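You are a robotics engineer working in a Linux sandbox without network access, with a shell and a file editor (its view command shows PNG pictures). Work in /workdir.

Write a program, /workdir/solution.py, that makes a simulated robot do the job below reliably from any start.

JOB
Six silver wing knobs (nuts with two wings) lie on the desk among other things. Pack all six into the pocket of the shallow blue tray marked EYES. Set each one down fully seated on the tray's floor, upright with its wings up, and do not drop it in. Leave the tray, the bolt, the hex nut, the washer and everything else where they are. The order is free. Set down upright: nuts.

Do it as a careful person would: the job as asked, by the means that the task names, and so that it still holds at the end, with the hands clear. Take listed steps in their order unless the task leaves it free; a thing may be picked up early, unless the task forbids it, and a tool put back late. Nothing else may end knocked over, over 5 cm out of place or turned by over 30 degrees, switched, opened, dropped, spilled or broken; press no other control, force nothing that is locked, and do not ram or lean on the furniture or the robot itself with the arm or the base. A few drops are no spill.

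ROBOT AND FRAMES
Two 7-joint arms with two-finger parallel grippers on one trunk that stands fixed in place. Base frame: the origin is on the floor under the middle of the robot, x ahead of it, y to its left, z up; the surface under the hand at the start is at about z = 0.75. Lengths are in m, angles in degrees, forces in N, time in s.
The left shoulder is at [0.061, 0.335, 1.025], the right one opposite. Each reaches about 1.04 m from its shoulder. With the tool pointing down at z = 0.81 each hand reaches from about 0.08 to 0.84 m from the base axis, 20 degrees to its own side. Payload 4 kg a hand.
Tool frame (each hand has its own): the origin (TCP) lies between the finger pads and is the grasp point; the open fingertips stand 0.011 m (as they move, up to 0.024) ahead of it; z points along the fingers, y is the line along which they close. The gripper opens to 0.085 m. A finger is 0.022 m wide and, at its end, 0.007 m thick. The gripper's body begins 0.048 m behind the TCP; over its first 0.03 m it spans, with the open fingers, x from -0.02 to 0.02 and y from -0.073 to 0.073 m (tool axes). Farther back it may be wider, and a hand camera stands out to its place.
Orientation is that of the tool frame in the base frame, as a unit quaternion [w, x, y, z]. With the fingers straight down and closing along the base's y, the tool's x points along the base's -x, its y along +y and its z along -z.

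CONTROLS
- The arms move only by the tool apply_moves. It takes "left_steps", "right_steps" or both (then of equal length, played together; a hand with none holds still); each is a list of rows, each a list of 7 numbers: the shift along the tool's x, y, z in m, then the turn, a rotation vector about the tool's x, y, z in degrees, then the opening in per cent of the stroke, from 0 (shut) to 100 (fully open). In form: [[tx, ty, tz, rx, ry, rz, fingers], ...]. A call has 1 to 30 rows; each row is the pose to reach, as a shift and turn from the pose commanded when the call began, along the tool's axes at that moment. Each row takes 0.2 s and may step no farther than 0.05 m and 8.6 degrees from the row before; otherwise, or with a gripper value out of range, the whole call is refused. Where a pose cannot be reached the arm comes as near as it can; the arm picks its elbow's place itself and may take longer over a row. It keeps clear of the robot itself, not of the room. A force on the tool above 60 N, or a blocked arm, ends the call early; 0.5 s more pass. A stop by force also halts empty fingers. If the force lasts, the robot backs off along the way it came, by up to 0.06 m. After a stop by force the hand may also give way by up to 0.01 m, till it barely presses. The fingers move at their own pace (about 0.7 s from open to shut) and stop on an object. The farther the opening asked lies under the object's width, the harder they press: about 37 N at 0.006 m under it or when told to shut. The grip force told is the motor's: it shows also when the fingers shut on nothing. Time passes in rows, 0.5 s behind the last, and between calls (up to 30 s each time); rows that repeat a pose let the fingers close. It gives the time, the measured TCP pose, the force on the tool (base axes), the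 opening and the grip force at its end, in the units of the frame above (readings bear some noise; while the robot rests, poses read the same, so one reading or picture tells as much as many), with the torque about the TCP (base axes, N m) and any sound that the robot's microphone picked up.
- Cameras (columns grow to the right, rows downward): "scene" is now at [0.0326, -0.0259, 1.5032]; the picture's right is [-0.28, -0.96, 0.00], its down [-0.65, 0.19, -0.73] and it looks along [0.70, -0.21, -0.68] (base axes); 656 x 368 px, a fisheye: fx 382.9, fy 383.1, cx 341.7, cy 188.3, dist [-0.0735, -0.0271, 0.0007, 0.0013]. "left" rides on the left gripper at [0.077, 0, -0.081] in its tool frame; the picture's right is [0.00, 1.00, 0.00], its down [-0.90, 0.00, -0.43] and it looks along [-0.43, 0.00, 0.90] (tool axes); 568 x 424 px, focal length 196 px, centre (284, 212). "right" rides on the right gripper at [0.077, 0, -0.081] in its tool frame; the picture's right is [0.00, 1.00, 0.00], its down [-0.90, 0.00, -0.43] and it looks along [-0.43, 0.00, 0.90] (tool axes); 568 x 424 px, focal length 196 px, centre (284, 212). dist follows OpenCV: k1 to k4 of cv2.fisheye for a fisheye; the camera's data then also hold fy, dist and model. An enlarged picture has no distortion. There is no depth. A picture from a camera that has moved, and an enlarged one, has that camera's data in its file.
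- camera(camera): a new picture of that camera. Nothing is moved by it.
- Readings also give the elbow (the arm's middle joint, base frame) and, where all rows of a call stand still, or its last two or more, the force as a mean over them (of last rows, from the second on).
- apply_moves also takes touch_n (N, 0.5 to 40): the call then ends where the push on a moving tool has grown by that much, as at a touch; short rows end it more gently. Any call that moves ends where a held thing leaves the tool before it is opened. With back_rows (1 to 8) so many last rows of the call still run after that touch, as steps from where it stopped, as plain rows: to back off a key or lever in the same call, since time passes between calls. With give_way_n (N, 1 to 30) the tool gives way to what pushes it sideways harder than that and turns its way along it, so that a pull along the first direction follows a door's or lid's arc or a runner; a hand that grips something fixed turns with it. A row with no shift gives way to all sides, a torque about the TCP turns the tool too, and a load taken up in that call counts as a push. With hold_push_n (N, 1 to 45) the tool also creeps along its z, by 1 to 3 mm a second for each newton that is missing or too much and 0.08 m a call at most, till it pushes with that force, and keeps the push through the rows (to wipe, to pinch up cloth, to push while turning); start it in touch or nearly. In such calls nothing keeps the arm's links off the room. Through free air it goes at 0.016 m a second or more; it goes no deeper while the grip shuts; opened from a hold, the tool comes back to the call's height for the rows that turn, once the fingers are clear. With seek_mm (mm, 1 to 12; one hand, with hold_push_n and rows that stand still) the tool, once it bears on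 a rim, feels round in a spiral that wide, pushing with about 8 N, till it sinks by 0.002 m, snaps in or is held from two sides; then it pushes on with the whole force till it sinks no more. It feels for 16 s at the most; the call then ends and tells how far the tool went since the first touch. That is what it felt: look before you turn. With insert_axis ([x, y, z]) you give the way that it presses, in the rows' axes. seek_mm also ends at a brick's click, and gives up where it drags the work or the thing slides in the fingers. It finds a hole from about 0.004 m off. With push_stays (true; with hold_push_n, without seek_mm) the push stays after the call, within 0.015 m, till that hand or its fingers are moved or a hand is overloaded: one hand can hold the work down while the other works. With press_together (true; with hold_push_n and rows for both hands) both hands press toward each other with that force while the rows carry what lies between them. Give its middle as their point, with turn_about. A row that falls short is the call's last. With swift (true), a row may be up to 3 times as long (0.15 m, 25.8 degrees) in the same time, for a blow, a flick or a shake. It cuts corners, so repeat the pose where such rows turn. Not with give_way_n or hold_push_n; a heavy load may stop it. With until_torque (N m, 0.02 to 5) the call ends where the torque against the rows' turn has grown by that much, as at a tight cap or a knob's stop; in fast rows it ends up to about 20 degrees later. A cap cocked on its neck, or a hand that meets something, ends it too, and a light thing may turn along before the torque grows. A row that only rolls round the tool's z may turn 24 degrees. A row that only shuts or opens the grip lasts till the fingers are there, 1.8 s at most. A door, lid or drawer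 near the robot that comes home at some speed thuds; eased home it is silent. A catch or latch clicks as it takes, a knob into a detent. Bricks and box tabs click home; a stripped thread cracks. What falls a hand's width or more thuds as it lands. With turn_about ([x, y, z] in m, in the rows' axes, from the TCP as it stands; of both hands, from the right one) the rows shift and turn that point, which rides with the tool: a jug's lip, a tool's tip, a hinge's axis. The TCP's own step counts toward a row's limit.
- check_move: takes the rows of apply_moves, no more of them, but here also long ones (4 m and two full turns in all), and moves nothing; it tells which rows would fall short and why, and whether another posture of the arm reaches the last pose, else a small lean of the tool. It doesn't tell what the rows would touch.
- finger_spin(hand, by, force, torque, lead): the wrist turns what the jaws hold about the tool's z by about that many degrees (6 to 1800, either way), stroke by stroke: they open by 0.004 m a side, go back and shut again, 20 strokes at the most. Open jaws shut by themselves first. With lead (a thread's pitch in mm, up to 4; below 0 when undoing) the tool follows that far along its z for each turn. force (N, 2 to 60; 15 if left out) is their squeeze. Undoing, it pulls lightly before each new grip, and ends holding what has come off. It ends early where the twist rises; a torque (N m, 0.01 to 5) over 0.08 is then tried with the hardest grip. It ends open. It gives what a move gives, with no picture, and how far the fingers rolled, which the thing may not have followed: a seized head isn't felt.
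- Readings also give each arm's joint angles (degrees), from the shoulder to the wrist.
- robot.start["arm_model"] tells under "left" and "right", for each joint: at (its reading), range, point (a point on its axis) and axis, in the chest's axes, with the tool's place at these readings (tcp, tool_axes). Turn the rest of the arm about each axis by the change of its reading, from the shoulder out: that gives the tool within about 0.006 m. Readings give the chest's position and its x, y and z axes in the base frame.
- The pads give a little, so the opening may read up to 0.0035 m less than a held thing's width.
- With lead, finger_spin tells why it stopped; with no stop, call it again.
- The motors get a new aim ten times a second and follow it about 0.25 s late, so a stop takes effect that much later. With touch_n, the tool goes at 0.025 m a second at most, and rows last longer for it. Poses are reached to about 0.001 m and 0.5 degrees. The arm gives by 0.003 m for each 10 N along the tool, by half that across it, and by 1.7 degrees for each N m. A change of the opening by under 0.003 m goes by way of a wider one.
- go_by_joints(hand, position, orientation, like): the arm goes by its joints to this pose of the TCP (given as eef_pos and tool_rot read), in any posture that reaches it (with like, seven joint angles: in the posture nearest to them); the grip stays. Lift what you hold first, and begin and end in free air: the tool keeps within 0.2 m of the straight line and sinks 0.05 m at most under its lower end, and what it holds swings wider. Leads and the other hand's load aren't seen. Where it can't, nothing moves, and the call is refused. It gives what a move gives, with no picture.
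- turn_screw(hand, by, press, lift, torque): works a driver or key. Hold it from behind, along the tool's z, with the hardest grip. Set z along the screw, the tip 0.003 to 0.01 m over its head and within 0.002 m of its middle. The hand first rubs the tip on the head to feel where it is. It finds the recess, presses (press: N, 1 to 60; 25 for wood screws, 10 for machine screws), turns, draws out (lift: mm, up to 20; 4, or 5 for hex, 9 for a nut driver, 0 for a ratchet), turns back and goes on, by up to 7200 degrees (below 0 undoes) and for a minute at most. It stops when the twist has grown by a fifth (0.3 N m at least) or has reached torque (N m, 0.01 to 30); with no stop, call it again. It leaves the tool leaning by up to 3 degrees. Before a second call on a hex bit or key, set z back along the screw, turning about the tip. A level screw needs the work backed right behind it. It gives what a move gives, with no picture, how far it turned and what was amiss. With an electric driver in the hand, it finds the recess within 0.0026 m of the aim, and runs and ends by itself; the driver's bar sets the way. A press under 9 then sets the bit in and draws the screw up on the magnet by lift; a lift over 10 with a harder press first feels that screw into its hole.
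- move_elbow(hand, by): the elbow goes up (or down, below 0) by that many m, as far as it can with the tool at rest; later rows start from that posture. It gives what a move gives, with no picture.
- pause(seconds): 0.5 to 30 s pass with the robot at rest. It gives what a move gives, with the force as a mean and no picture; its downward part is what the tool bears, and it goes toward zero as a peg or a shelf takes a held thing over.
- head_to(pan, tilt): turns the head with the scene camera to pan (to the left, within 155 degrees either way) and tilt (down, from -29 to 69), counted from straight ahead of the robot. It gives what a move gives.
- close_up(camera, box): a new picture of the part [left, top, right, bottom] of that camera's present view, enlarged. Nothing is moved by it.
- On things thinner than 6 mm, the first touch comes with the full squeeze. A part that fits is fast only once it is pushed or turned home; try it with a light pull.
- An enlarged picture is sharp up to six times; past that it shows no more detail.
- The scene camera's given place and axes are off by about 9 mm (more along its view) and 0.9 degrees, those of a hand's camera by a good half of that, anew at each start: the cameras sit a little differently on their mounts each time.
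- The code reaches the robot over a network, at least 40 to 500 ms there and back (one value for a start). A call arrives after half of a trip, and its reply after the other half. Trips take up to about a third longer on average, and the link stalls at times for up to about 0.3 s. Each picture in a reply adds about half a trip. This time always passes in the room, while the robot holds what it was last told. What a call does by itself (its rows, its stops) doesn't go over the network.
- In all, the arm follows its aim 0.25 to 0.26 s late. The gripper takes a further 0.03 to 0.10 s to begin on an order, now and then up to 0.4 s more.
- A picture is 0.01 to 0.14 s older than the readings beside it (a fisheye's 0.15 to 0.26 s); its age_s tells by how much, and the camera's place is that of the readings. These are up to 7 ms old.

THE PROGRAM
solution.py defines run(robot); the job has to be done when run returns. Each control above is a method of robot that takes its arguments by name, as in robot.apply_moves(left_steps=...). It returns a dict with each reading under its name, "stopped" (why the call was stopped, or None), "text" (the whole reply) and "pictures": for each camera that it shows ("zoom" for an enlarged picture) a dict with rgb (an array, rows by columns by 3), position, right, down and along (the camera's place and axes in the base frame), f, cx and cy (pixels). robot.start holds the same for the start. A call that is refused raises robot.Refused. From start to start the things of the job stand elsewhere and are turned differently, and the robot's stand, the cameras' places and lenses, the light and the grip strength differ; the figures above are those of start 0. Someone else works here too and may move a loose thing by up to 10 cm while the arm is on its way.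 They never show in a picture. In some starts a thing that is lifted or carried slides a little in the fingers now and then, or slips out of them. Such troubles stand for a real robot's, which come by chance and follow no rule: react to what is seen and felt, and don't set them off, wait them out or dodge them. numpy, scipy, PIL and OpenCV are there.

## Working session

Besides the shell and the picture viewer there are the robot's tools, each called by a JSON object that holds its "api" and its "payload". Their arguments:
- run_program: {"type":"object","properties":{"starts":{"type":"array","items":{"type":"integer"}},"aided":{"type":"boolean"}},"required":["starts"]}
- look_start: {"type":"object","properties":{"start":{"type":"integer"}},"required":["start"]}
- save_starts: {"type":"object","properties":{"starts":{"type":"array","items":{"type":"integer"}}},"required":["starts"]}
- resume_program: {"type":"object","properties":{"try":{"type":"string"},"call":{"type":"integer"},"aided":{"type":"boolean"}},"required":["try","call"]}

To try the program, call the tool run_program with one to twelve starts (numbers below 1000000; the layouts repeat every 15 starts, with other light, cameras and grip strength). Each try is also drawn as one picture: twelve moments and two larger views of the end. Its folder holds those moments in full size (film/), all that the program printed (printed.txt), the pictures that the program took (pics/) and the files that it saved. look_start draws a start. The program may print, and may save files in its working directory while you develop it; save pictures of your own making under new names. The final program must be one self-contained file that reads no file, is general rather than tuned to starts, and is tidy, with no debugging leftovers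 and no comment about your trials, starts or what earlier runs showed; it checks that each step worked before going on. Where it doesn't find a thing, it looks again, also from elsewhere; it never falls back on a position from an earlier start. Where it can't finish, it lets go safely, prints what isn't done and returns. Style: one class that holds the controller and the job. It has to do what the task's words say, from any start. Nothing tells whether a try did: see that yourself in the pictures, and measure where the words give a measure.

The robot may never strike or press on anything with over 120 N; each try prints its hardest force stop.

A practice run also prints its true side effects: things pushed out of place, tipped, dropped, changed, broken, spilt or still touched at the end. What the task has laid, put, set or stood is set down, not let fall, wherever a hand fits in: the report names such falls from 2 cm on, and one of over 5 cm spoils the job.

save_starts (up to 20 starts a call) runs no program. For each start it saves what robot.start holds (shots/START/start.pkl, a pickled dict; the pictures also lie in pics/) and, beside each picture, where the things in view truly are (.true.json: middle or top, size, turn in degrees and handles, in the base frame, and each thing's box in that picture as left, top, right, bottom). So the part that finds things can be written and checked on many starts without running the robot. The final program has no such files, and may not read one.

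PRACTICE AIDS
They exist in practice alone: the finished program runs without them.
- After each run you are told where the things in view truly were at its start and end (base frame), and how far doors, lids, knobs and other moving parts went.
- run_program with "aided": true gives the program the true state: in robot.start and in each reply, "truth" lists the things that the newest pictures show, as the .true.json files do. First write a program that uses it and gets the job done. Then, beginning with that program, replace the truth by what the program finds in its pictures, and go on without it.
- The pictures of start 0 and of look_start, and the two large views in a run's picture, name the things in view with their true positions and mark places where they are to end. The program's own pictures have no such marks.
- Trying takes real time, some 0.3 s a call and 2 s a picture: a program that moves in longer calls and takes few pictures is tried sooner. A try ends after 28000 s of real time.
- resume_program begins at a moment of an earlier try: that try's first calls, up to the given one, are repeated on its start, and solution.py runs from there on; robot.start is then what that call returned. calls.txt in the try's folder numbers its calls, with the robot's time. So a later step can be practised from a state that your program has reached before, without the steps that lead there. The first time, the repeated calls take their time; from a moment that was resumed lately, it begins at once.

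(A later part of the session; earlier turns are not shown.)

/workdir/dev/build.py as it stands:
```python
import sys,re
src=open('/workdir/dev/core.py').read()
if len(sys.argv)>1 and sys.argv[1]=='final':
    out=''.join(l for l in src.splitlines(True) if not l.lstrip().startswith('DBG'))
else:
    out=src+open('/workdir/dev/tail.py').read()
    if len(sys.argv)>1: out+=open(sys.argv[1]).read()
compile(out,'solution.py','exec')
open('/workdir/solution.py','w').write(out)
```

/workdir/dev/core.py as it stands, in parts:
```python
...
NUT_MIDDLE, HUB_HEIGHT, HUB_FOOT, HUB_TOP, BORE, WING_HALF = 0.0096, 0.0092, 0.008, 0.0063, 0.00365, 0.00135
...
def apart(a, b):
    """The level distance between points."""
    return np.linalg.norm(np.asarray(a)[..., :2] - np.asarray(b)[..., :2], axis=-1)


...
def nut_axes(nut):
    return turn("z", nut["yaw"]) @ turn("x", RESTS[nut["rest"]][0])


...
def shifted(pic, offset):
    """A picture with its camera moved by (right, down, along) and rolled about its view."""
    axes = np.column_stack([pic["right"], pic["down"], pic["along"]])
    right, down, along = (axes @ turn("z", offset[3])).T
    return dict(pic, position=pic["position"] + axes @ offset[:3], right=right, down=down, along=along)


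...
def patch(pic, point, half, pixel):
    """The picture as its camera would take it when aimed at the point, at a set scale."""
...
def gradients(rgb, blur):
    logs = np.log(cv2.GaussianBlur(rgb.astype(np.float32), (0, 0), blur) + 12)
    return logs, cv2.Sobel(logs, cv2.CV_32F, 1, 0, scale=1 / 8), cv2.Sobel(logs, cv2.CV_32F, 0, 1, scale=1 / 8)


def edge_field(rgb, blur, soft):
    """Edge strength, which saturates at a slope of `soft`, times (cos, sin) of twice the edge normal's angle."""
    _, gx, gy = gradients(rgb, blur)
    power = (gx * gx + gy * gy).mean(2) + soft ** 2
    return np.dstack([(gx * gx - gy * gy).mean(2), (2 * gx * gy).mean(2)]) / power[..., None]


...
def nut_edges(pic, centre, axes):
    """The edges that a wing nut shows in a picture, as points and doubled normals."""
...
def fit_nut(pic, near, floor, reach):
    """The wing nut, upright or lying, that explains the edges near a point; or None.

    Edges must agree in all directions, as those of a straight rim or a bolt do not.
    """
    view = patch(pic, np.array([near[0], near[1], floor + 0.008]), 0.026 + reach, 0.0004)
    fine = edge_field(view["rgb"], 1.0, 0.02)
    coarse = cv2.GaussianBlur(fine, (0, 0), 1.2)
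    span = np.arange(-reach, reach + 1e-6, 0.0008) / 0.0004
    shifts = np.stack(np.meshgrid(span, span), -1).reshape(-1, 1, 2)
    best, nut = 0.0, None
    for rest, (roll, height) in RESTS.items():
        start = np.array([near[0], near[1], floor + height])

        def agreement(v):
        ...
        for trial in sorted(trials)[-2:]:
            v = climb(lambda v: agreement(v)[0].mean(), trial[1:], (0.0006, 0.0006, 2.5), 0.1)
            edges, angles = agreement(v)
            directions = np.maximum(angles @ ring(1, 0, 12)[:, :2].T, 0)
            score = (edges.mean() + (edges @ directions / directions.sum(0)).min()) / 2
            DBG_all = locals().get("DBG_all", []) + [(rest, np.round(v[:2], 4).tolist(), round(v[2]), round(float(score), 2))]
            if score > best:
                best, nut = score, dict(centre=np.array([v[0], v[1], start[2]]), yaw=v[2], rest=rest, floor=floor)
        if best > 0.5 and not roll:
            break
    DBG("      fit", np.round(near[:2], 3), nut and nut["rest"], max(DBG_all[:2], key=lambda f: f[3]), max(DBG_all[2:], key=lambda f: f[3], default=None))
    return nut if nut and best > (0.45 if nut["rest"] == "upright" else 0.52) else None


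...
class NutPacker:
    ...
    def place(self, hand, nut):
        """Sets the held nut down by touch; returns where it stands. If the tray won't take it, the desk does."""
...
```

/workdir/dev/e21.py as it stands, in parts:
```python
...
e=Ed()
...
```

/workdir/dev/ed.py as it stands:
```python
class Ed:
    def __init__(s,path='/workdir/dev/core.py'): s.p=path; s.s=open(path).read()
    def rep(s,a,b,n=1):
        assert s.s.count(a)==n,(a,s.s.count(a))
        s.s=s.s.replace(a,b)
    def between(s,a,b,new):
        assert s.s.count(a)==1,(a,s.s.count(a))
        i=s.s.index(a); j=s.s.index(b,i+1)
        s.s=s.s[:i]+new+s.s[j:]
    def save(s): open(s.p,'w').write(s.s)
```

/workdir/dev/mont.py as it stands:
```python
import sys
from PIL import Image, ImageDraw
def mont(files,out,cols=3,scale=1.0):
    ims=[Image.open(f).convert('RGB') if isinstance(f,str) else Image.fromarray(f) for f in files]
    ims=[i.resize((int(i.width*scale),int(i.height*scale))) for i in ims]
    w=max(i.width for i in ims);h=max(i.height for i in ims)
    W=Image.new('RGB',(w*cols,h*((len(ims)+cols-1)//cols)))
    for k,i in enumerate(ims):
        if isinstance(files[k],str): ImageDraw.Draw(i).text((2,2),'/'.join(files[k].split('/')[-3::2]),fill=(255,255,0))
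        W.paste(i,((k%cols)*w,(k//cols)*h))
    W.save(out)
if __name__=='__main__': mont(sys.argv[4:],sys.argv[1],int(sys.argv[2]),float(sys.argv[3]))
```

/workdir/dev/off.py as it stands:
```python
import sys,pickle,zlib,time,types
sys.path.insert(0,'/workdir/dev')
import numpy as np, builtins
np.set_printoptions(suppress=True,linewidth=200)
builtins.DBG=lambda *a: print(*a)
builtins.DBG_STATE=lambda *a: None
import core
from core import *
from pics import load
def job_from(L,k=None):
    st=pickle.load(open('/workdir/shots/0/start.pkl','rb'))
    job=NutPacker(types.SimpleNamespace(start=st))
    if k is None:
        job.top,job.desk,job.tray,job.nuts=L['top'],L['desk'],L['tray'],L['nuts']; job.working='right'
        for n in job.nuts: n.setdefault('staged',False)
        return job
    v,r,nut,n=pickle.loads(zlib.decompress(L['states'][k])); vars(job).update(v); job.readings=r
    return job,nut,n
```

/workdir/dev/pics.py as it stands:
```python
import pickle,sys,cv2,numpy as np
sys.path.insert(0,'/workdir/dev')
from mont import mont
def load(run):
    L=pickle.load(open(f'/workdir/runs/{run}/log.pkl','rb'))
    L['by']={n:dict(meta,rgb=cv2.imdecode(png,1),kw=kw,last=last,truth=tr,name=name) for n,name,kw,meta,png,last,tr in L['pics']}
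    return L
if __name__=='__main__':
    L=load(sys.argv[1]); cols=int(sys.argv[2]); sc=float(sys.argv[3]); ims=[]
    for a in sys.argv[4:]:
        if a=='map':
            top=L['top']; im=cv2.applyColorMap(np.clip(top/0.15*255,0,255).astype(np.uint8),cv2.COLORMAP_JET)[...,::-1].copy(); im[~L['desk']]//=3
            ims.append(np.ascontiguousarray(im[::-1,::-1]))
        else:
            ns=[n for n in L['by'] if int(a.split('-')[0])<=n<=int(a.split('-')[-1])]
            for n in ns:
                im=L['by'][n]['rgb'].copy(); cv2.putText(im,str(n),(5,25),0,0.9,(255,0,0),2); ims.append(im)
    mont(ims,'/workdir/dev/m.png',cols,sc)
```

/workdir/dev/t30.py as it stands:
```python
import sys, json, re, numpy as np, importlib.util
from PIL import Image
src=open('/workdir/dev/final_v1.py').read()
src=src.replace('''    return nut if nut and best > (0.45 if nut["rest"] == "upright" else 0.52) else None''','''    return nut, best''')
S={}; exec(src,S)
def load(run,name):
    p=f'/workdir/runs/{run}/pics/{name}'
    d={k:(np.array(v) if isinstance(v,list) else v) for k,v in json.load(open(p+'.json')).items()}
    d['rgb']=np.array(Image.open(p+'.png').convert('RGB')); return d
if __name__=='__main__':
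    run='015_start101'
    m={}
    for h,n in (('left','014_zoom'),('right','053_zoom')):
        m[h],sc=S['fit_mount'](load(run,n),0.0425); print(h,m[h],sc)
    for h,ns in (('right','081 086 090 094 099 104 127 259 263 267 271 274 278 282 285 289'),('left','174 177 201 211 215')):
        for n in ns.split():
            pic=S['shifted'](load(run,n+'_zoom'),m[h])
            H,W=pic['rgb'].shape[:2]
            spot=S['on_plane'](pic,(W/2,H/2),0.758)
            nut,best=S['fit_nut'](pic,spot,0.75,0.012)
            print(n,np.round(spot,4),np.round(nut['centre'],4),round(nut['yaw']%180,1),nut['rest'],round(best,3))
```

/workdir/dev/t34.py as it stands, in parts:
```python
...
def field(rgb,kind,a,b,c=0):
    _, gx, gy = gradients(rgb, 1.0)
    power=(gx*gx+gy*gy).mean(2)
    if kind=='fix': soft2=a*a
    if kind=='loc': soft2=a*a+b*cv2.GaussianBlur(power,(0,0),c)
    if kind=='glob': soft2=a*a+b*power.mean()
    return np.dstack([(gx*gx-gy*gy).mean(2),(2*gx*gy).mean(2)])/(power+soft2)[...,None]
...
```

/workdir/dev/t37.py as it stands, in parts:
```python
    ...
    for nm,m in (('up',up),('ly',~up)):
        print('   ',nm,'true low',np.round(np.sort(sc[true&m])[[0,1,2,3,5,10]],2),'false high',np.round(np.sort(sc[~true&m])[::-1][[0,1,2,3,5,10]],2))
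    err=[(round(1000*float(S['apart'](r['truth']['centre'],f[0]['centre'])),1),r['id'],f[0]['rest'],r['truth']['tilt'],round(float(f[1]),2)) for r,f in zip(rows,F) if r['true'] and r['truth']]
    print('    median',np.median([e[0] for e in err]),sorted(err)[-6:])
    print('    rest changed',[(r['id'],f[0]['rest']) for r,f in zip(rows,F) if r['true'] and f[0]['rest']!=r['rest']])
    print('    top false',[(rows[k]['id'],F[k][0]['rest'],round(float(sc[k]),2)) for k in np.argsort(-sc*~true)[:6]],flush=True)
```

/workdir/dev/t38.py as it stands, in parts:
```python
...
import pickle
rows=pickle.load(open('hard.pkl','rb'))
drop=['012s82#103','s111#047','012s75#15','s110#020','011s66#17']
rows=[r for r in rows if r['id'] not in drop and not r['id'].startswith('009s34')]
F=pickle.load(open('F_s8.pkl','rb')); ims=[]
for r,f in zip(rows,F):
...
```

View /workdir/dev/m.png

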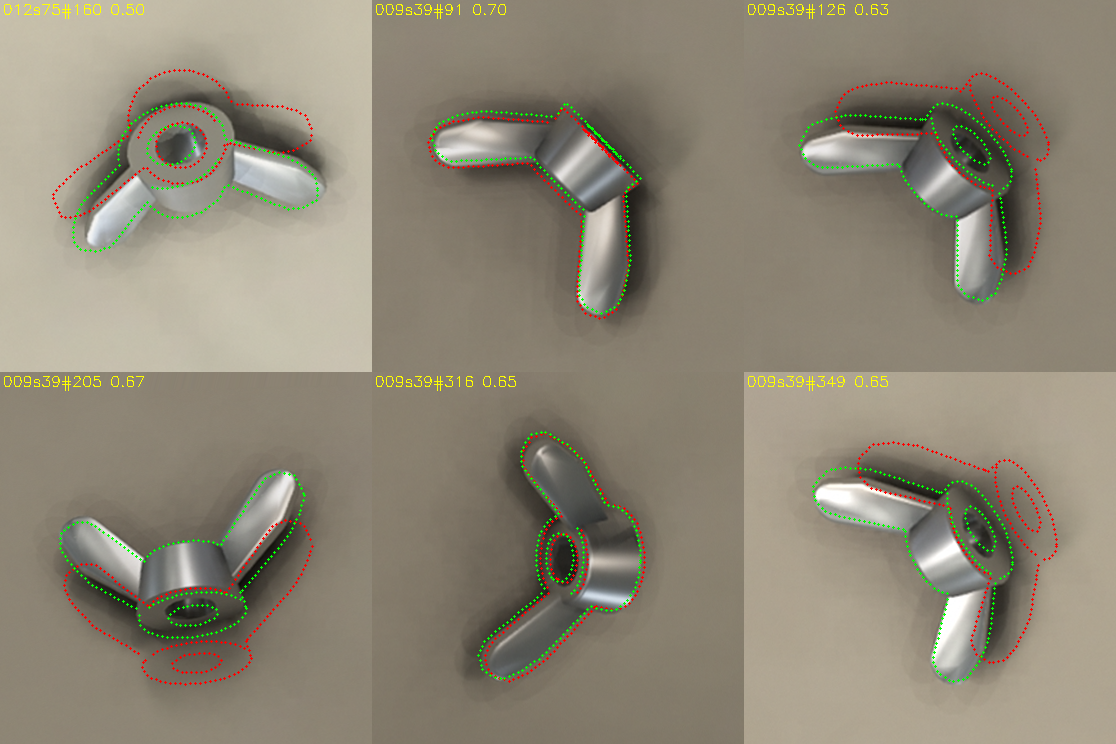

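```bash
cd /workdir/dev; cat > t39.py <<'EOF'
import pickle,numpy as np,cv2,sys,time
cv2.setNumThreads(1)
from t30 import src
from multiprocessing import Pool
np.set_printoptions(suppress=True,linewidth=200)
rows=pickle.load(open('hard.pkl','rb'))
drop=['012s82#103','s111#047','012s75#15','s110#020','011s66#17']
rows=[r for r in rows if r['id'] not in drop and not r['id'].startswith('009s34')]
for r in rows:
    if r['id'].startswith('009s39') and r['score']>0.5: r['true']=True
F=pickle.load(open('F_s8.pkl','rb'))
import os
if not os.environ.get('ALL'): rows=[r for r,f in zip(rows,F) if (r['true'] and (r['score']<0.52 or r['rest']!='upright')) or (not r['true'] and f[1]>(0.34 if f[0]['rest']=='upright' else 0.43))]
def make(kind,a,b,c):
    def field(rgb):
        _, gx, gy = S['gradients'](rgb, 1.0)
        if kind=='hp': gx,gy=(g-b*cv2.GaussianBlur(g,(0,0),c) for g in (gx,gy))
        power=(gx*gx+gy*gy).mean(2); den=power+a*a
        if kind=='loc': den=den+b*cv2.GaussianBlur(power,(0,0),c)
        if kind=='lin': den=power+a*np.sqrt(power)+1e-9
        return np.dstack([(gx*gx-gy*gy).mean(2),(2*gx*gy).mean(2)])/den[...,None]
    return field
def one(r):
    nut,best=S['fit_nut'](r['pic'],np.array(r['near']),r['floor'],0.012); return nut,best
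print(len(rows))
for name in sys.argv[1:]:
    var=eval(name)
    s=src.replace('edge_field(view["rgb"], 1.0, 0.02)','FIELD(view["rgb"])').replace('if best > 0.5 and not roll','if best > 0.6 and not roll')
    S={}; exec(s,S); S['FIELD']=make(*var); t=time.time()
    with Pool(2) as P: F=P.map(one,rows,4)
    sc=np.array([f[1] for f in F]); up=np.array([f[0]['rest']=='upright' for f in F]); true=np.array([r['true'] for r in rows])
    print(name,round(time.time()-t))
    for nm,m in (('up',up),('ly',~up)):
        print('   ',nm,'true low',np.round(np.sort(sc[true&m])[[0,1,2,3,5,10]],2),'false high',np.round(np.sort(sc[~true&m])[::-1][:6],2))
    err=[(round(1000*float(S['apart'](r['truth']['centre'],f[0]['centre'])),1),r['id'],f[0]['rest'],r['truth']['tilt'],round(float(f[1]),2)) for r,f in zip(rows,F) if r['true'] and r['truth']]
    print('    median',np.median([e[0] for e in err]),[e[:2] for e in sorted(err)[-5:]])
    print('    rest changed',[(r['id'],f[0]['rest']) for r,f in zip(rows,F) if r['true'] and f[0]['rest']!=r['rest']],flush=True)
EOF
OMP_NUM_THREADS=1 python t39.py "('hp',0.008,0.8,3)" "('hp',0.006,1.0,3)" "('loc',0.006,0.3,4)" "('lin',0.012,0,0)" "('hp',0.012,0.8,3)"
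```

```text
126
('hp',0.008,0.8,3) 95
    up true low [0.41 0.43 0.46 0.49 0.51 0.53] false high [0.43 0.42 0.41 0.4  0.38 0.38]
    ly true low [0.54 0.58 0.62 0.63 0.64 0.67] false high [0.5  0.48 0.48 0.48 0.48 0.45]
    median 1.5 [(2.8, '012s75#244'), (2.8, '012s84#135'), (2.9, '009s39#357'), (3.1, '009s39#353'), (3.4, '012s78#16')]
    rest changed [('012s75#147', 'on its hub')]
('hp',0.006,1.0,3) 93
    up true low [0.39 0.42 0.47 0.51 0.51 0.53] false high [0.49 0.42 0.39 0.39 0.37 0.36]
    ly true low [0.56 0.59 0.59 0.59 0.63 0.67] false high [0.53 0.52 0.49 0.49 0.48 0.48]
    median 1.5 [(2.9, '009s39#353'), (2.9, '009s39#357'), (2.9, '011s62#18'), (3.2, '009s32#234'), (3.5, '012s78#16')]
    rest changed [('012s75#147', 'on its hub')]
('loc',0.006,0.3,4) 97
    up true low [0.36 0.36 0.37 0.38 0.38 0.41] false high [0.33 0.33 0.32 0.31 0.31 0.31]
    ly true low [0.45 0.46 0.46 0.46 0.48 0.5 ] false high [0.44 0.41 0.4  0.39 0.38 0.38]
    median 1.7 [(7.6, '009s39#126'), (7.8, '009s39#205'), (7.9, '009s39#101'), (7.9, '009s39#349'), (8.2, '009s39#270')]
    rest changed []
('lin',0.012,0,0) 97
    up true low [0.37 0.39 0.4  0.42 0.42 0.45] false high [0.38 0.38 0.37 0.34 0.34 0.34]
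    ly true low [0.5  0.51 0.52 0.53 0.53 0.56] false high [0.48 0.47 0.45 0.43 0.43 0.43]
    median 1.7 [(3.4, '012s78#16'), (7.5, '009s39#126'), (7.7, '009s39#205'), (7.9, '009s39#349'), (8.3, '009s39#270')]
    rest changed []
('hp',0.012,0.8,3) 92
    up true low [0.39 0.4  0.43 0.46 0.48 0.5 ] false high [0.4  0.38 0.38 0.37 0.37 0.37]
    ly true low [0.55 0.56 0.57 0.58 0.6  0.64] false high [0.47 0.46 0.46 0.46 0.45 0.43]
    median 1.6 [(2.9, '009s32#234'), (2.9, '009s39#357'), (2.9, '012s84#135'), (3.0, '009s39#353'), (3.4, '012s78#16')]
    rest changed [('012s75#147', 'on its hub')]
```

```bash
cd /workdir/dev; cat >> t39.py <<'EOF'
    print('    low',[(rows[k]['id'],round(float(sc[k]),2)) for k in np.argsort(sc+~(true&up))[:4]],'s101',[round(float(s),2) for s,r in zip(sc,rows) if r['id'].startswith('s101') and r['true']])
    print('    false',[(rows[k]['id'],round(float(sc[k]),2)) for k in np.argsort(-sc*(~true&up))[:4]],flush=True)
EOF
OMP_NUM_THREADS=1 python t39.py "('hp',0.008,0.8,3)" "('hp',0.006,0.6,3)" "('hp',0.007,0.8,5)" "('hp',0.007,0.7,2)" "('hp',0.007,1.0,6)"
```

```text
126
('hp',0.008,0.8,3) 94
    up true low [0.41 0.43 0.46 0.49 0.51 0.53] false high [0.43 0.42 0.41 0.4  0.38 0.38]
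    ly true low [0.54 0.58 0.62 0.63 0.64 0.67] false high [0.5  0.48 0.48 0.48 0.48 0.45]
    median 1.5 [(2.8, '012s75#244'), (2.8, '012s84#135'), (2.9, '009s39#357'), (3.1, '009s39#353'), (3.4, '012s78#16')]
    rest changed [('012s75#147', 'on its hub')]
    low [('012s78#16', 0.41), ('s101#259', 0.43), ('s101#285', 0.46), ('010s53#58', 0.49)] s101 [0.63, 0.53, 0.56, 0.51, 0.43, 0.55, 0.56, 0.46]
    false [('s109#015', 0.43), ('010s58#11', 0.42), ('012s82#23', 0.41), ('012s82#112', 0.4)]
('hp',0.006,0.6,3) 92
    up true low [0.45 0.49 0.49 0.5  0.52 0.54] false high [0.43 0.42 0.42 0.41 0.4  0.39]
    ly true low [0.58 0.62 0.63 0.65 0.67 0.69] false high [0.54 0.51 0.5  0.48 0.48 0.48]
    median 1.5 [(2.9, '012s84#135'), (3.0, '009s39#353'), (3.1, '009s39#357'), (3.3, '009s39#131'), (3.3, '012s78#16')]
    rest changed [('009s39#131', 'on its tips')]
    low [('012s78#16', 0.45), ('s101#086', 0.49), ('010s53#58', 0.49), ('s100#032', 0.5)] s101 [0.64, 0.57, 0.49, 0.54, 0.5, 0.56, 0.59, 0.52]
    false [('012s82#23', 0.43), ('s109#015', 0.42), ('010s58#11', 0.42), ('011s65#43', 0.41)]
('hp',0.007,0.8,5) 94
    up true low [0.36 0.49 0.5  0.5  0.52 0.53] false high [0.49 0.4  0.39 0.38 0.38 0.38]
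    ly true low [0.55 0.61 0.61 0.64 0.66 0.68] false high [0.55 0.54 0.51 0.49 0.46 0.46]
    median 1.5 [(3.0, '009s32#234'), (3.0, '009s39#353'), (3.0, '012s84#135'), (3.1, '009s39#357'), (3.2, '012s78#16')]
    rest changed []
    low [('012s78#16', 0.36), ('s101#259', 0.49), ('009s32#234', 0.5), ('010s53#58', 0.5)] s101 [0.62, 0.52, 0.52, 0.5, 0.49, 0.54, 0.58, 0.52]
    false [('s109#015', 0.49), ('010s58#11', 0.4), ('012s82#112', 0.39), ('011s66#18', 0.38)]
('hp',0.007,0.7,2) 91
    up true low [0.44 0.46 0.46 0.5  0.51 0.53] false high [0.4  0.39 0.38 0.37 0.37 0.37]
    ly true low [0.58 0.6  0.61 0.62 0.65 0.67] false high [0.49 0.49 0.49 0.46 0.46 0.45]
    median 1.5 [(2.8, '012s84#135'), (3.0, '009s39#357'), (3.1, '009s32#234'), (3.1, '009s39#353'), (3.4, '012s78#16')]
    rest changed []
    low [('s101#259', 0.44), ('012s78#16', 0.46), ('s101#285', 0.46), ('s101#094', 0.5)] s101 [0.63, 0.54, 0.57, 0.5, 0.44, 0.53, 0.56, 0.46]
    false [('012s82#23', 0.4), ('011s66#18', 0.39), ('s109#015', 0.38), ('012s82#112', 0.37)]
('hp',0.007,1.0,6) 91
    up true low [0.37 0.47 0.48 0.49 0.51 0.55] false high [0.45 0.44 0.42 0.39 0.39 0.38]
    ly true low [0.54 0.6  0.61 0.64 0.65 0.68] false high [0.54 0.52 0.5  0.49 0.48 0.46]
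    median 1.5 [(2.9, '012s84#135'), (3.0, '009s32#234'), (3.0, '009s39#353'), (3.1, '009s39#357'), (3.4, '012s78#16')]
    rest changed []
    low [('012s78#16', 0.37), ('s101#086', 0.47), ('s101#094', 0.48), ('s101#259', 0.49)] s101 [0.63, 0.51, 0.47, 0.48, 0.49, 0.52, 0.57, 0.52]
    false [('010s58#11', 0.45), ('s109#015', 0.44), ('s107#017', 0.42), ('s110#033', 0.39)]
```

```bash
cd /workdir/dev; OMP_NUM_THREADS=1 python t39.py "('hp',0.005,0.65,2)" "('hp',0.006,0.6,2)";  ALL=1 OMP_NUM_THREADS=1 python t39.py "('hp',0.006,0.65,2)"
```

```text
126
('hp',0.005,0.65,2) 88
    up true low [0.48 0.48 0.48 0.5  0.52 0.57] false high [0.44 0.4  0.39 0.39 0.39 0.39]
    ly true low [0.59 0.6  0.63 0.65 0.68 0.7 ] false high [0.51 0.5  0.5  0.5  0.49 0.47]
    median 1.6 [(3.1, '009s39#357'), (3.2, '009s32#234'), (3.2, '009s39#131'), (3.4, '011s62#18'), (3.4, '012s78#16')]
    rest changed [('009s39#131', 'on its tips')]
    low [('012s78#16', 0.48), ('s101#259', 0.48), ('s100#032', 0.48), ('s101#285', 0.5)] s101 [0.65, 0.58, 0.59, 0.51, 0.48, 0.57, 0.59, 0.5]
    false [('012s82#23', 0.44), ('011s66#18', 0.4), ('s109#015', 0.39), ('s107#017', 0.39)]
('hp',0.006,0.6,2) 86
    up true low [0.48 0.48 0.48 0.49 0.51 0.55] false high [0.41 0.4  0.39 0.38 0.38 0.37]
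    ly true low [0.57 0.59 0.62 0.65 0.66 0.69] false high [0.5  0.5  0.49 0.49 0.49 0.47]
    median 1.5 [(2.9, '009s39#353'), (3.1, '009s39#357'), (3.2, '009s39#131'), (3.3, '012s78#16'), (3.4, '011s62#18')]
    rest changed [('009s39#131', 'on its tips')]
    low [('s101#285', 0.48), ('012s78#16', 0.48), ('s101#259', 0.48), ('s100#032', 0.49)] s101 [0.63, 0.56, 0.58, 0.5, 0.48, 0.54, 0.58, 0.48]
    false [('012s82#23', 0.41), ('011s66#18', 0.4), ('011s65#43', 0.39), ('010s58#11', 0.38)]
380
('hp',0.006,0.65,2) 250
    up true low [0.47 0.47 0.48 0.5  0.51 0.55] false high [0.4  0.4  0.39 0.39 0.38 0.38]
    ly true low [0.55 0.58 0.62 0.64 0.65 0.69] false high [0.5  0.5  0.49 0.49 0.48 0.47]
    median 1.4 [(3.0, '009s39#40'), (3.1, '009s39#357'), (3.1, '010s55#37'), (3.3, '009s39#131'), (3.4, '012s78#16')]
    rest changed [('009s39#131', 'on its tips')]
    low [('s101#259', 0.47), ('012s78#16', 0.47), ('s101#285', 0.48), ('s100#032', 0.5)] s101 [0.64, 0.72, 0.67, 0.55, 0.58, 0.51, 0.47, 0.56, 0.55, 0.57, 0.48, 0.69]
    false [('012s82#23', 0.4), ('011s66#18', 0.4), ('012s82#112', 0.39), ('s109#015', 0.39)]
```

```bash
cd /workdir/dev; cp core.py core_v1.py; sed -n 335,372p core.py; python - <<'EOF'
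from ed import Ed
e=Ed()
e.rep('''RESTS = {"upright": (0, NUT_MIDDLE), "on its hub": (90, 0.0062), "on its tips": (114, 0.0052)}  # roll, origin's height
''','''RESTS = {"upright": (0, NUT_MIDDLE), "on its hub": (90, 0.0062), "on its tips": (114, 0.0052)}  # roll, origin's height
LEAST_MATCH = {"upright": 0.44, "on its hub": 0.53, "on its tips": 0.53}  # of edges, for a thing to pass as a wing nut
''')
e.rep('''def edge_field(rgb, blur, soft):
    """Edge strength, which saturates at a slope of `soft`, times (cos, sin) of twice the edge normal's angle."""
    _, gx, gy = gradients(rgb, blur)
''','''def edge_field(rgb, blur, soft, crisp=0.0):
    """Edge strength, which saturates at a slope of `soft`, times (cos, sin) of twice the edge normal's angle.

    `crisp` is the share of broad slopes, such as those of shadows, that is taken off.
    """
    gx, gy = (slope - crisp * cv2.GaussianBlur(slope, (0, 0), 2 * blur) for slope in gradients(rgb, blur)[1:])
''')
e.rep('''"""The wing nut, upright or lying, that explains the edges near a point; or None.
''','''"""The wing nut, upright or lying, that best explains the edges near a point; `lead` is above nought if it is one.
''')
e.rep('edge_field(view["rgb"], 1.0, 0.02)','edge_field(view["rgb"], 1.0, 0.006, 0.65)')
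e.rep('best, nut = 0.0, None\n    for rest','best, nut = -np.inf, None\n    for rest')
e.rep('if best > 0.5 and not roll','if best > 0.6 and not roll')
e.rep('''return nut if nut and best > (0.45 if nut["rest"] == "upright" else 0.52) else None''','''return dict(nut, lead=best - LEAST_MATCH[nut["rest"]])''')
e.rep('''        """Looks closely at a spot that a picture shows; returns the wing nut there, if there is one."""
''','''        """Looks closely at a spot that a picture shows; returns the wing nut there, if there is one.

        A faint match will do for a nut that has shown clearly in the very same place.
        """
''')
e.between('''        if nut is None:
            return None
        known = min(''','''            known = dict(moves=0)''','''        known = min(self.nuts, key=lambda other: apart(other["centre"], nut["centre"]), default=None)
        gap = apart(known["centre"], nut["centre"]) if known else np.inf
        if gap < 0.005 and known["rest"] == nut["rest"]:
            nut["lead"] += min(known["lead"], 0.1)
        if nut["lead"] < 0:
            return None
        if gap > 0.013:
''')
e.save()
EOF
diff core_v1.py core.py; awk 'length>120' core.py | grep -v DBG
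```

```text
    fine = edge_field(view["rgb"], 1.0, 0.02)
    coarse = cv2.GaussianBlur(fine, (0, 0), 1.2)
    span = np.arange(-reach, reach + 1e-6, 0.0008) / 0.0004
    shifts = np.stack(np.meshgrid(span, span), -1).reshape(-1, 1, 2)
    best, nut = 0.0, None
    for rest, (roll, height) in RESTS.items():
        start = np.array([near[0], near[1], floor + height])

        def agreement(v):
            points, angles = nut_edges(view, (v[0], v[1], start[2]), turn("z", v[2]) @ turn("x", roll))
            return (sample(fine, points[None])[0] * angles).sum(1), angles

        trials = []
        for yaw in range(0, 360 if roll else 180, 8 if roll else 6):
            points, angles = nut_edges(view, start, turn("z", yaw) @ turn("x", roll))
            scores = sample(coarse, points + shifts).reshape(len(shifts), -1) @ angles.ravel().astype(np.float32)
            centre = on_plane(view, project(view, start) + shifts[scores.argmax(), 0], start[2])
            trials.append((scores.max() / len(points), centre[0], centre[1], yaw))
        for trial in sorted(trials)[-2:]:
            v = climb(lambda v: agreement(v)[0].mean(), trial[1:], (0.0006, 0.0006, 2.5), 0.1)
            edges, angles = agreement(v)
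            directions = np.maximum(angles @ ring(1, 0, 12)[:, :2].T, 0)
            score = (edges.mean() + (edges @ directions / directions.sum(0)).min()) / 2
            DBG_all = locals().get("DBG_all", []) + [(rest, np.round(v[:2], 4).tolist(), round(v[2]), round(float(score), 2))]
            if score > best:
                best, nut = score, dict(centre=np.array([v[0], v[1], start[2]]), yaw=v[2], rest=rest, floor=floor)
        if best > 0.5 and not roll:
            break
    DBG("      fit", np.round(near[:2], 3), nut and nut["rest"], max(DBG_all[:2], key=lambda f: f[3]), max(DBG_all[2:], key=lambda f: f[3], default=None))
    return nut if nut and best > (0.45 if nut["rest"] == "upright" else 0.52) else None


def fit_tray(pic, starts):
    """The tray's (x, y, yaw) whose outline best parts blue from desk, and the share of that outline which does."""
    blue = np.clip((blueness(pic["rgb"]) - 0.03) / 0.2, 0, 1)
    light = cv2.GaussianBlur(pic["rgb"].astype(np.float32).mean(2), (0, 0), 0.6)
    desk = ((1 - blue) * np.clip(5 * light / np.percentile(light, 90) - 1.25, 0, 1)).astype(np.float32)

21a22
> LEAST_MATCH = {"upright": 0.44, "on its hub": 0.53, "on its tips": 0.53}  # of edges, for a thing to pass as a wing nut
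263,265c264,269
< def edge_field(rgb, blur, soft):
<     """Edge strength, which saturates at a slope of `soft`, times (cos, sin) of twice the edge normal's angle."""
<     _, gx, gy = gradients(rgb, blur)
---
> def edge_field(rgb, blur, soft, crisp=0.0):
>     """Edge strength, which saturates at a slope of `soft`, times (cos, sin) of twice the edge normal's angle.
> 
>     `crisp` is the share of broad slopes, such as those of shadows, that is taken off.
>     """
>     gx, gy = (slope - crisp * cv2.GaussianBlur(slope, (0, 0), 2 * blur) for slope in gradients(rgb, blur)[1:])
330c334
<     """The wing nut, upright or lying, that explains the edges near a point; or None.
---
>     """The wing nut, upright or lying, that best explains the edges near a point; `lead` is above nought if it is one.
335c339
<     fine = edge_field(view["rgb"], 1.0, 0.02)
---
>     fine = edge_field(view["rgb"], 1.0, 0.006, 0.65)
339c343
<     best, nut = 0.0, None
---
>     best, nut = -np.inf, None
361c365
<         if best > 0.5 and not roll:
---
>         if best > 0.6 and not roll:
364c368
<     return nut if nut and best > (0.45 if nut["rest"] == "upright" else 0.52) else None
---
>     return dict(nut, lead=best - LEAST_MATCH[nut["rest"]])
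877c881,884
<         """Looks closely at a spot that a picture shows; returns the wing nut there, if there is one."""
---
>         """Looks closely at a spot that a picture shows; returns the wing nut there, if there is one.
> 
>         A faint match will do for a nut that has shown clearly in the very same place.
>         """
887,888d893
<         if nut is None:
<             return None
890c895,900
<         if known is None or apart(known["centre"], nut["centre"]) > 0.013:
---
>         gap = apart(known["centre"], nut["centre"]) if known else np.inf
>         if gap < 0.005 and known["rest"] == nut["rest"]:
>             nut["lead"] += min(known["lead"], 0.1)
>         if nut["lead"] < 0:
>             return None
>         if gap > 0.013:
```

```bash
cd /workdir/dev; cat > t40.py <<'EOF'
from off import *
import glob,json
from t30 import load as loadpic
cv2.setNumThreads(1); builtins.DBG=lambda *a:None
from multiprocessing import Pool
R=pickle.load(open('fits015.pkl','rb'))
def one(r): return fit_nut(shifted(loadpic(r['run'],r['n']),r['mount']),r['spot'],r['floor'],0.012)
F=Pool(2).map(one,R,4); pickle.dump(F,open('F015.pkl','wb'))
E=[]
for r,f in zip(R,F):
    r['true']=r['d']<0.006 or r['score']>0.5
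    lay=int(r['run'].split('start')[1])%15
    T=[t for g in glob.glob(f'../shots/{lay}/pics/*.true.json') for t in json.load(open(g))['things'] if t['name']=='wing nut']
    t=min(T,key=lambda t:apart(t['centre'],r['nut']['centre']))
    if r['d']<0.006 and r['score']>0.35: E.append([v for n in (r['nut'],f) for v in (1000*apart(t['centre'],n['centre']),abs((t['yaw']-n['yaw']+90)%180-90))])
print('old pos,yaw; new pos,yaw',np.round(np.percentile(E,(50,90,97,100),axis=0),1))
print('true',[(r['run'][-3:],r['n'][:3],f['rest'],round(float(f['lead']),2)) for r,f in sorted(zip(R,F),key=lambda x:x[1]['lead']) if r['true']][:10])
print('false',[(r['run'][-3:],r['n'][:3],f['rest'],round(float(f['lead']),2)) for r,f in sorted(zip(R,F),key=lambda x:-x[1]['lead']) if not r['true']][:10])
print('not upright',[(r['run'][-3:],r['n'][:3],f['rest']) for r,f in zip(R,F) if r['true'] and f['rest']!='upright'])
EOF
time OMP_NUM_THREADS=1 python t40.py
```

```text
old pos,yaw; new pos,yaw [[ 1.4  0.6  1.5  0.6]
 [ 2.7  4.8  2.8  3.9]
 [ 3.5  9.4  3.4  8.4]
 [ 4.  46.5  4.  46. ]]
true [('110', '020', 'on its hub', -0.29), ('111', '047', 'upright', -0.2), ('101', '259', 'upright', 0.03), ('101', '285', 'upright', 0.04), ('100', '032', 'upright', 0.06), ('100', '018', 'upright', 0.06), ('101', '094', 'upright', 0.07), ('110', '042', 'upright', 0.09), ('101', '081', 'upright', 0.11), ('101', '271', 'upright', 0.11)]
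false [('102', '054', 'on its hub', -0.03), ('109', '015', 'upright', -0.05), ('111', '031', 'on its hub', -0.06), ('110', '021', 'on its hub', -0.06), ('111', '062', 'upright', -0.08), ('102', '067', 'upright', -0.09), ('101', '072', 'upright', -0.1), ('102', '016', 'upright', -0.1), ('106', '021', 'upright', -0.1), ('102', '039', 'upright', -0.11)]
not upright [('110', '020', 'on its hub')]
real	3m38.275s
user	7m8.239s
sys	0m0.701s
```

```bash
cd /workdir/dev; cat > t41.py <<'EOF'
from off import *
import glob,json
from t30 import load as loadpic
from mont import mont
R=pickle.load(open('fits015.pkl','rb')); F=pickle.load(open('F015.pkl','rb')); ims=[]
for r,f in zip(R,F):
    lay=int(r['run'].split('start')[1])%15
    T=[t for g in glob.glob(f'../shots/{lay}/pics/*.true.json') for t in json.load(open(g))['things'] if t['name']=='wing nut']
    t=min(T,key=lambda t:apart(t['centre'],r['nut']['centre']))
    e=abs((t['yaw']-f['yaw']+90)%180-90)
    if (r['d']<0.006 and r['score']>0.35 and e>7) or (r['run'].endswith('105') and int(r['n'][:3])>55 and r['score']<0.45 and min(apart(t['centre'],r['spot']) for t in T)<0.015):
        p=shifted(loadpic(r['run'],r['n']),r['mount']); v=patch(p,np.array(t['centre']),0.03,0.0002); im=v['rgb'].copy()
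        for q in nut_edges(v,f['centre'],nut_axes(f))[0][::2]: cv2.circle(im,(int(q[0]),int(q[1])),1,(255,0,0),-1)
        cv2.putText(im,'%s#%s e%d %.2f'%(r['run'][-3:],r['n'][:3],e,f['lead']),(2,14),0,0.5,(255,255,0),1); ims.append(im)
mont(ims,'m.png',5,1)
EOF
python t41.py
```

```text
(no output)
```

View /workdir/dev/m.png

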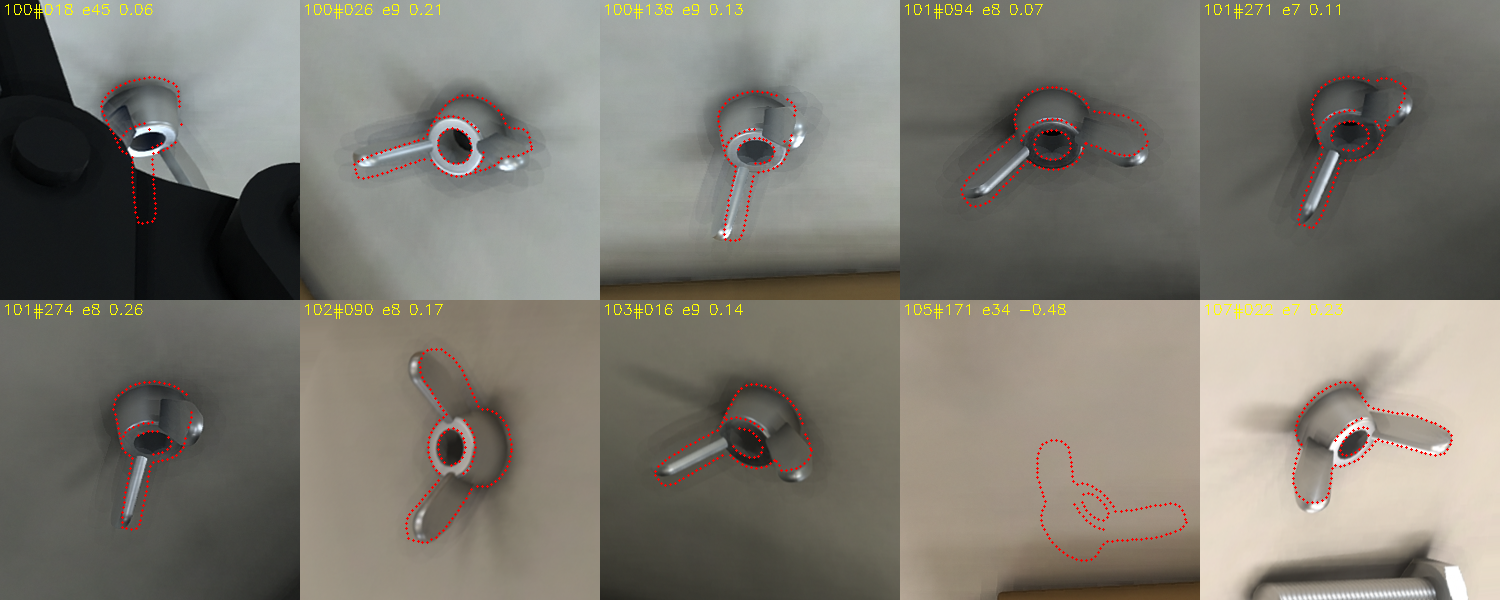

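```bash
cd /workdir/dev; cat drop2.py; python build.py drop2.py
```

```text
# ---- dev only: let nuts fall on purpose somewhere along the carry, to practise the recovery
_play = NutPacker.play
def _dropping(self, hand, poses, **options):
    if not hasattr(self, "rng"):
        self.rng = np.random.default_rng(int(1e6 * abs(self.robot.start["pictures"]["scene"]["position"][1]) + self.robot.start["pictures"]["scene"]["rgb"].sum()) % 99991)
        self.fall = list(np.cumsum(self.rng.integers(8, 55, 3))); self.rows = 0
    if self.grip and self.openings[hand] == 0 and not options and np.ptp(poses[:, :3], axis=0).max() > 0.002 and self.fall:
        k = self.fall[0] - self.rows
        if k < len(poses) - 1:
            self.fall.pop(0); k = max(k, 1); self.rows += k
            position, axes = np.array(self.readings[hand + "_eef_pos"]), self.axes(hand)
            poses = poses[:k + 2]
            turns = Rotation.from_matrix(axes.T @ tool_axes(poses)).as_rotvec(degrees=True)
            fingers = np.where(np.arange(len(poses)) >= k - 1, 100 * (self.grip["width"] + 0.004) / STROKE, 0)
            self.readings = self.robot.apply_moves(**{hand + "_steps": np.column_stack([(poses[:, :3] - position) @ axes, turns, fingers]).tolist()})
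            _play(self, hand, np.array([self.pose(hand)] * 2))
            DBG("DROP", np.round(self.pose(hand), 3)); print("DROP")
            return "it left"
        self.rows += len(poses)
    return _play(self, hand, poses, **options)
NutPacker.play = _dropping
```

{"api": "run_program", "payload": {"starts": [75,82,84], "aided": true}}

```text
start 75: the program ran to its end; ended at 391 s after 210 calls; force stops 0; side effects: none; picture: runs/016_start75/film.png
truly, at the start (base frame, m): wing nut middle [0.624, 0.194, 0.76], turned 164.0 degrees; eye tray middle [0.619, -0.095, 0.766], turned -69.0 degrees; wing nut middle [0.663, 0.066, 0.76], turned 85.0 degrees; wing nut middle [0.405, -0.022, 0.76], turned -81.0 degrees; wing nut middle [0.511, -0.149, 0.76], turned -78.0 degrees; wing nut middle [0.45, -0.289, 0.76], turned 108.0 degrees; wing nut middle [0.42, -0.342, 0.76], turned 64.0 degrees; bolt middle [0.53, 0.1, 0.759], turned -90.0 degrees; brass screw eye middle [0.75, 0.15, 0.804], turned -90.0 degrees; nut middle [0.49, -0.025, 0.754], turned -90.0 degrees; brass screw eye middle [0.75, 0.21, 0.804], turned -90.0 degrees; brass screw eye middle [0.75, 0.09, 0.804], turned -90.0 degrees; test block middle [0.75, 0.15, 0.772], turned -90.0 degrees; washer middle [0.56, -0.26, 0.751], turned -90.0 degrees; vision computer middle [0.752, -0.41, 0.934], turned -90.0 degrees; pen pot middle [0.7, -0.25, 0.799], turned -90.0 degrees
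truly, at the end (base frame, m): wing nut middle [0.585, -0.069, 0.764], turned -159.0 degrees; eye tray middle [0.619, -0.095, 0.766], turned -69.0 degrees; wing nut middle [0.63, -0.053, 0.764], turned 10.0 degrees; wing nut middle [0.61, -0.138, 0.764], turned -159.0 degrees; wing nut middle [0.653, -0.121, 0.764], turned 21.0 degrees; wing nut middle [0.599, -0.103, 0.764], turned -158.0 degrees; wing nut middle [0.638, -0.085, 0.764], turned 22.0 degrees; capture button middle [0.375, 0.63, 0.784], slid to -0.0 (shut 0.0, open 0.002); vision computer middle [0.752, -0.41, 0.934], turned -90.0 degrees; pen pot middle [0.7, -0.25, 0.799], turned -90.0 degrees
truly, parts that move: capture button slides from 0 (shut) to 2 (open) mm: -0 at the start, -0 to -0 on the way, -0 at the end; vision computer power button slides from 0 (shut) to 2 (open) mm: -0 at the start, -0 to -0 on the way, -0 at the end
DROP
Looking again, as the right hand did not get where it was sent: it left
DROP
Looking again, as the right hand did not get where it was sent: it left
All six wing nuts stand upright in the tray.

start 82: the program ran to its end; ended at 494 s after 237 calls; force stops 0; side effects: none; picture: runs/016_start82/film.png
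truly, at the start (base frame, m): wing nut middle [0.519, 0.221, 0.76], turned -165.0 degrees; eye tray middle [0.602, 0.045, 0.766], turned 1.0 degrees; wing nut middle [0.616, 0.158, 0.76], turned -65.0 degrees; wing nut middle [0.455, -0.091, 0.76], turned -92.0 degrees; wing nut middle [0.483, 0.064, 0.76], turned 33.0 degrees; wing nut middle [0.404, -0.162, 0.76], turned 88.0 degrees; wing nut middle [0.604, -0.129, 0.76], turned 2.0 degrees; vision computer power button middle [0.563, -0.398, 0.977], slid to -0.0 (shut 0.0, open 0.002); bolt middle [0.53, 0.15, 0.759], turned -90.0 degrees; washer middle [0.56, -0.21, 0.751], turned -90.0 degrees; pen pot middle [0.7, -0.2, 0.799], turned -90.0 degrees; vision computer middle [0.752, -0.36, 0.934], turned -90.0 degrees; brass screw eye middle [0.75, 0.26, 0.804], turned -90.0 degrees; brass screw eye middle [0.75, 0.2, 0.804], turned -90.0 degrees; nut middle [0.49, 0.025, 0.754], turned -90.0 degrees; brass screw eye middle [0.75, 0.14, 0.804], turned -90.0 degrees
truly, at the end (base frame, m): wing nut middle [0.639, 0.071, 0.764], turned -88.0 degrees; eye tray middle [0.602, 0.045, 0.766], turned 1.0 degrees; wing nut middle [0.602, 0.065, 0.764], turned -89.0 degrees; wing nut middle [0.565, 0.066, 0.764], turned -89.0 degrees; wing nut middle [0.565, 0.021, 0.764], turned 81.0 degrees; wing nut middle [0.603, 0.021, 0.764], turned 92.0 degrees; wing nut middle [0.64, 0.022, 0.764], turned 92.0 degrees; capture button middle [0.375, 0.68, 0.784], slid to -0.0 (shut 0.0, open 0.002); vision computer middle [0.752, -0.36, 0.934], turned -90.0 degrees; bolt middle [0.53, 0.15, 0.759], turned -90.0 degrees
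truly, parts that move: vision computer power button slides from 0 (shut) to 2 (open) mm: -0 at the start, -0 to -0 on the way, -0 at the end; capture button slides from 0 (shut) to 2 (open) mm: -0 at the start, -0 to -0 on the way, -0 at the end
DROP
Looking again, as the left hand did not get where it was sent: it left
Looking again, as the fingers did not close on the nut as they should
DROP
Looking again, as the left hand did not get where it was sent: it left
DROP
Looking again, as the left hand did not get where it was sent: it left
All six wing nuts stand upright in the tray.

start 84: the program ran to its end; ended at 433 s after 250 calls; force stops 0; side effects: none; picture: runs/016_start84/film.png
truly, at the start (base frame, m): wing nut middle [0.57, 0.287, 0.76], turned 53.0 degrees; eye tray middle [0.644, 0.064, 0.766], turned -86.0 degrees; wing nut middle [0.42, 0.145, 0.76], turned 45.0 degrees; wing nut middle [0.512, -0.021, 0.76], turned -126.0 degrees; wing nut middle [0.46, -0.104, 0.76], turned -143.0 degrees; wing nut middle [0.453, -0.319, 0.76], turned -36.0 degrees; wing nut middle [0.565, -0.085, 0.76], turned -8.0 degrees; vision computer power button middle [0.563, -0.398, 0.977], slid to -0.0 (shut 0.0, open 0.002); bolt middle [0.53, 0.15, 0.759], turned -90.0 degrees; washer middle [0.56, -0.21, 0.751], turned -90.0 degrees; nut middle [0.49, 0.025, 0.754], turned -90.0 degrees; brass screw eye middle [0.75, 0.2, 0.804], turned -90.0 degrees; brass screw eye middle [0.75, 0.26, 0.804], turned -90.0 degrees; vision computer middle [0.752, -0.36, 0.934], turned -90.0 degrees; brass screw eye middle [0.75, 0.14, 0.804], turned -90.0 degrees; pen pot middle [0.7, -0.2, 0.799], turned -90.0 degrees
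truly, at the end (base frame, m): wing nut middle [0.664, 0.065, 0.764], turned -176.0 degrees; eye tray middle [0.644, 0.064, 0.766], turned -86.0 degrees; wing nut middle [0.67, 0.027, 0.764], turned 3.0 degrees; wing nut middle [0.626, 0.024, 0.764], turned -175.0 degrees; wing nut middle [0.666, 0.1, 0.764], turned -176.0 degrees; wing nut middle [0.62, 0.099, 0.764], turned 3.0 degrees; wing nut middle [0.622, 0.061, 0.764], turned 15.0 degrees; capture button middle [0.375, 0.68, 0.784], slid to -0.0 (shut 0.0, open 0.002); vision computer middle [0.752, -0.36, 0.934], turned -90.0 degrees; washer middle [0.56, -0.21, 0.751], turned -90.0 degrees; bolt middle [0.53, 0.15, 0.759], turned -90.0 degrees
truly, parts that move: vision computer power button slides from 0 (shut) to 2 (open) mm: -0 at the start, -0 to -0 on the way, -0 at the end; capture button slides from 0 (shut) to 2 (open) mm: -0 at the start, -0 to -0 on the way, -0 at the end
DROP
Looking again, as the right hand did not get where it was sent: it left
DROP
Looking again, as the right hand did not get where it was sent: it left
Looking again, as no grip and place suit a nut
Looking again, as no grip and place suit a nut
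DROP
Looking again, as the left hand did not get where it was sent: it left
All six wing nuts stand upright in the tray.
```

```bash
cd /workdir/dev; python build.py final; cp ../solution.py final_v2.py; grep -c DBG ../solution.py; wc -l ../solution.py; python -m pyflakes ../solution.py 2>&1 | head; diff final_v1.py final_v2.py | wc -l
```

```text
0
1101 ../solution.py
python3.13: No module named pyflakes
52
```

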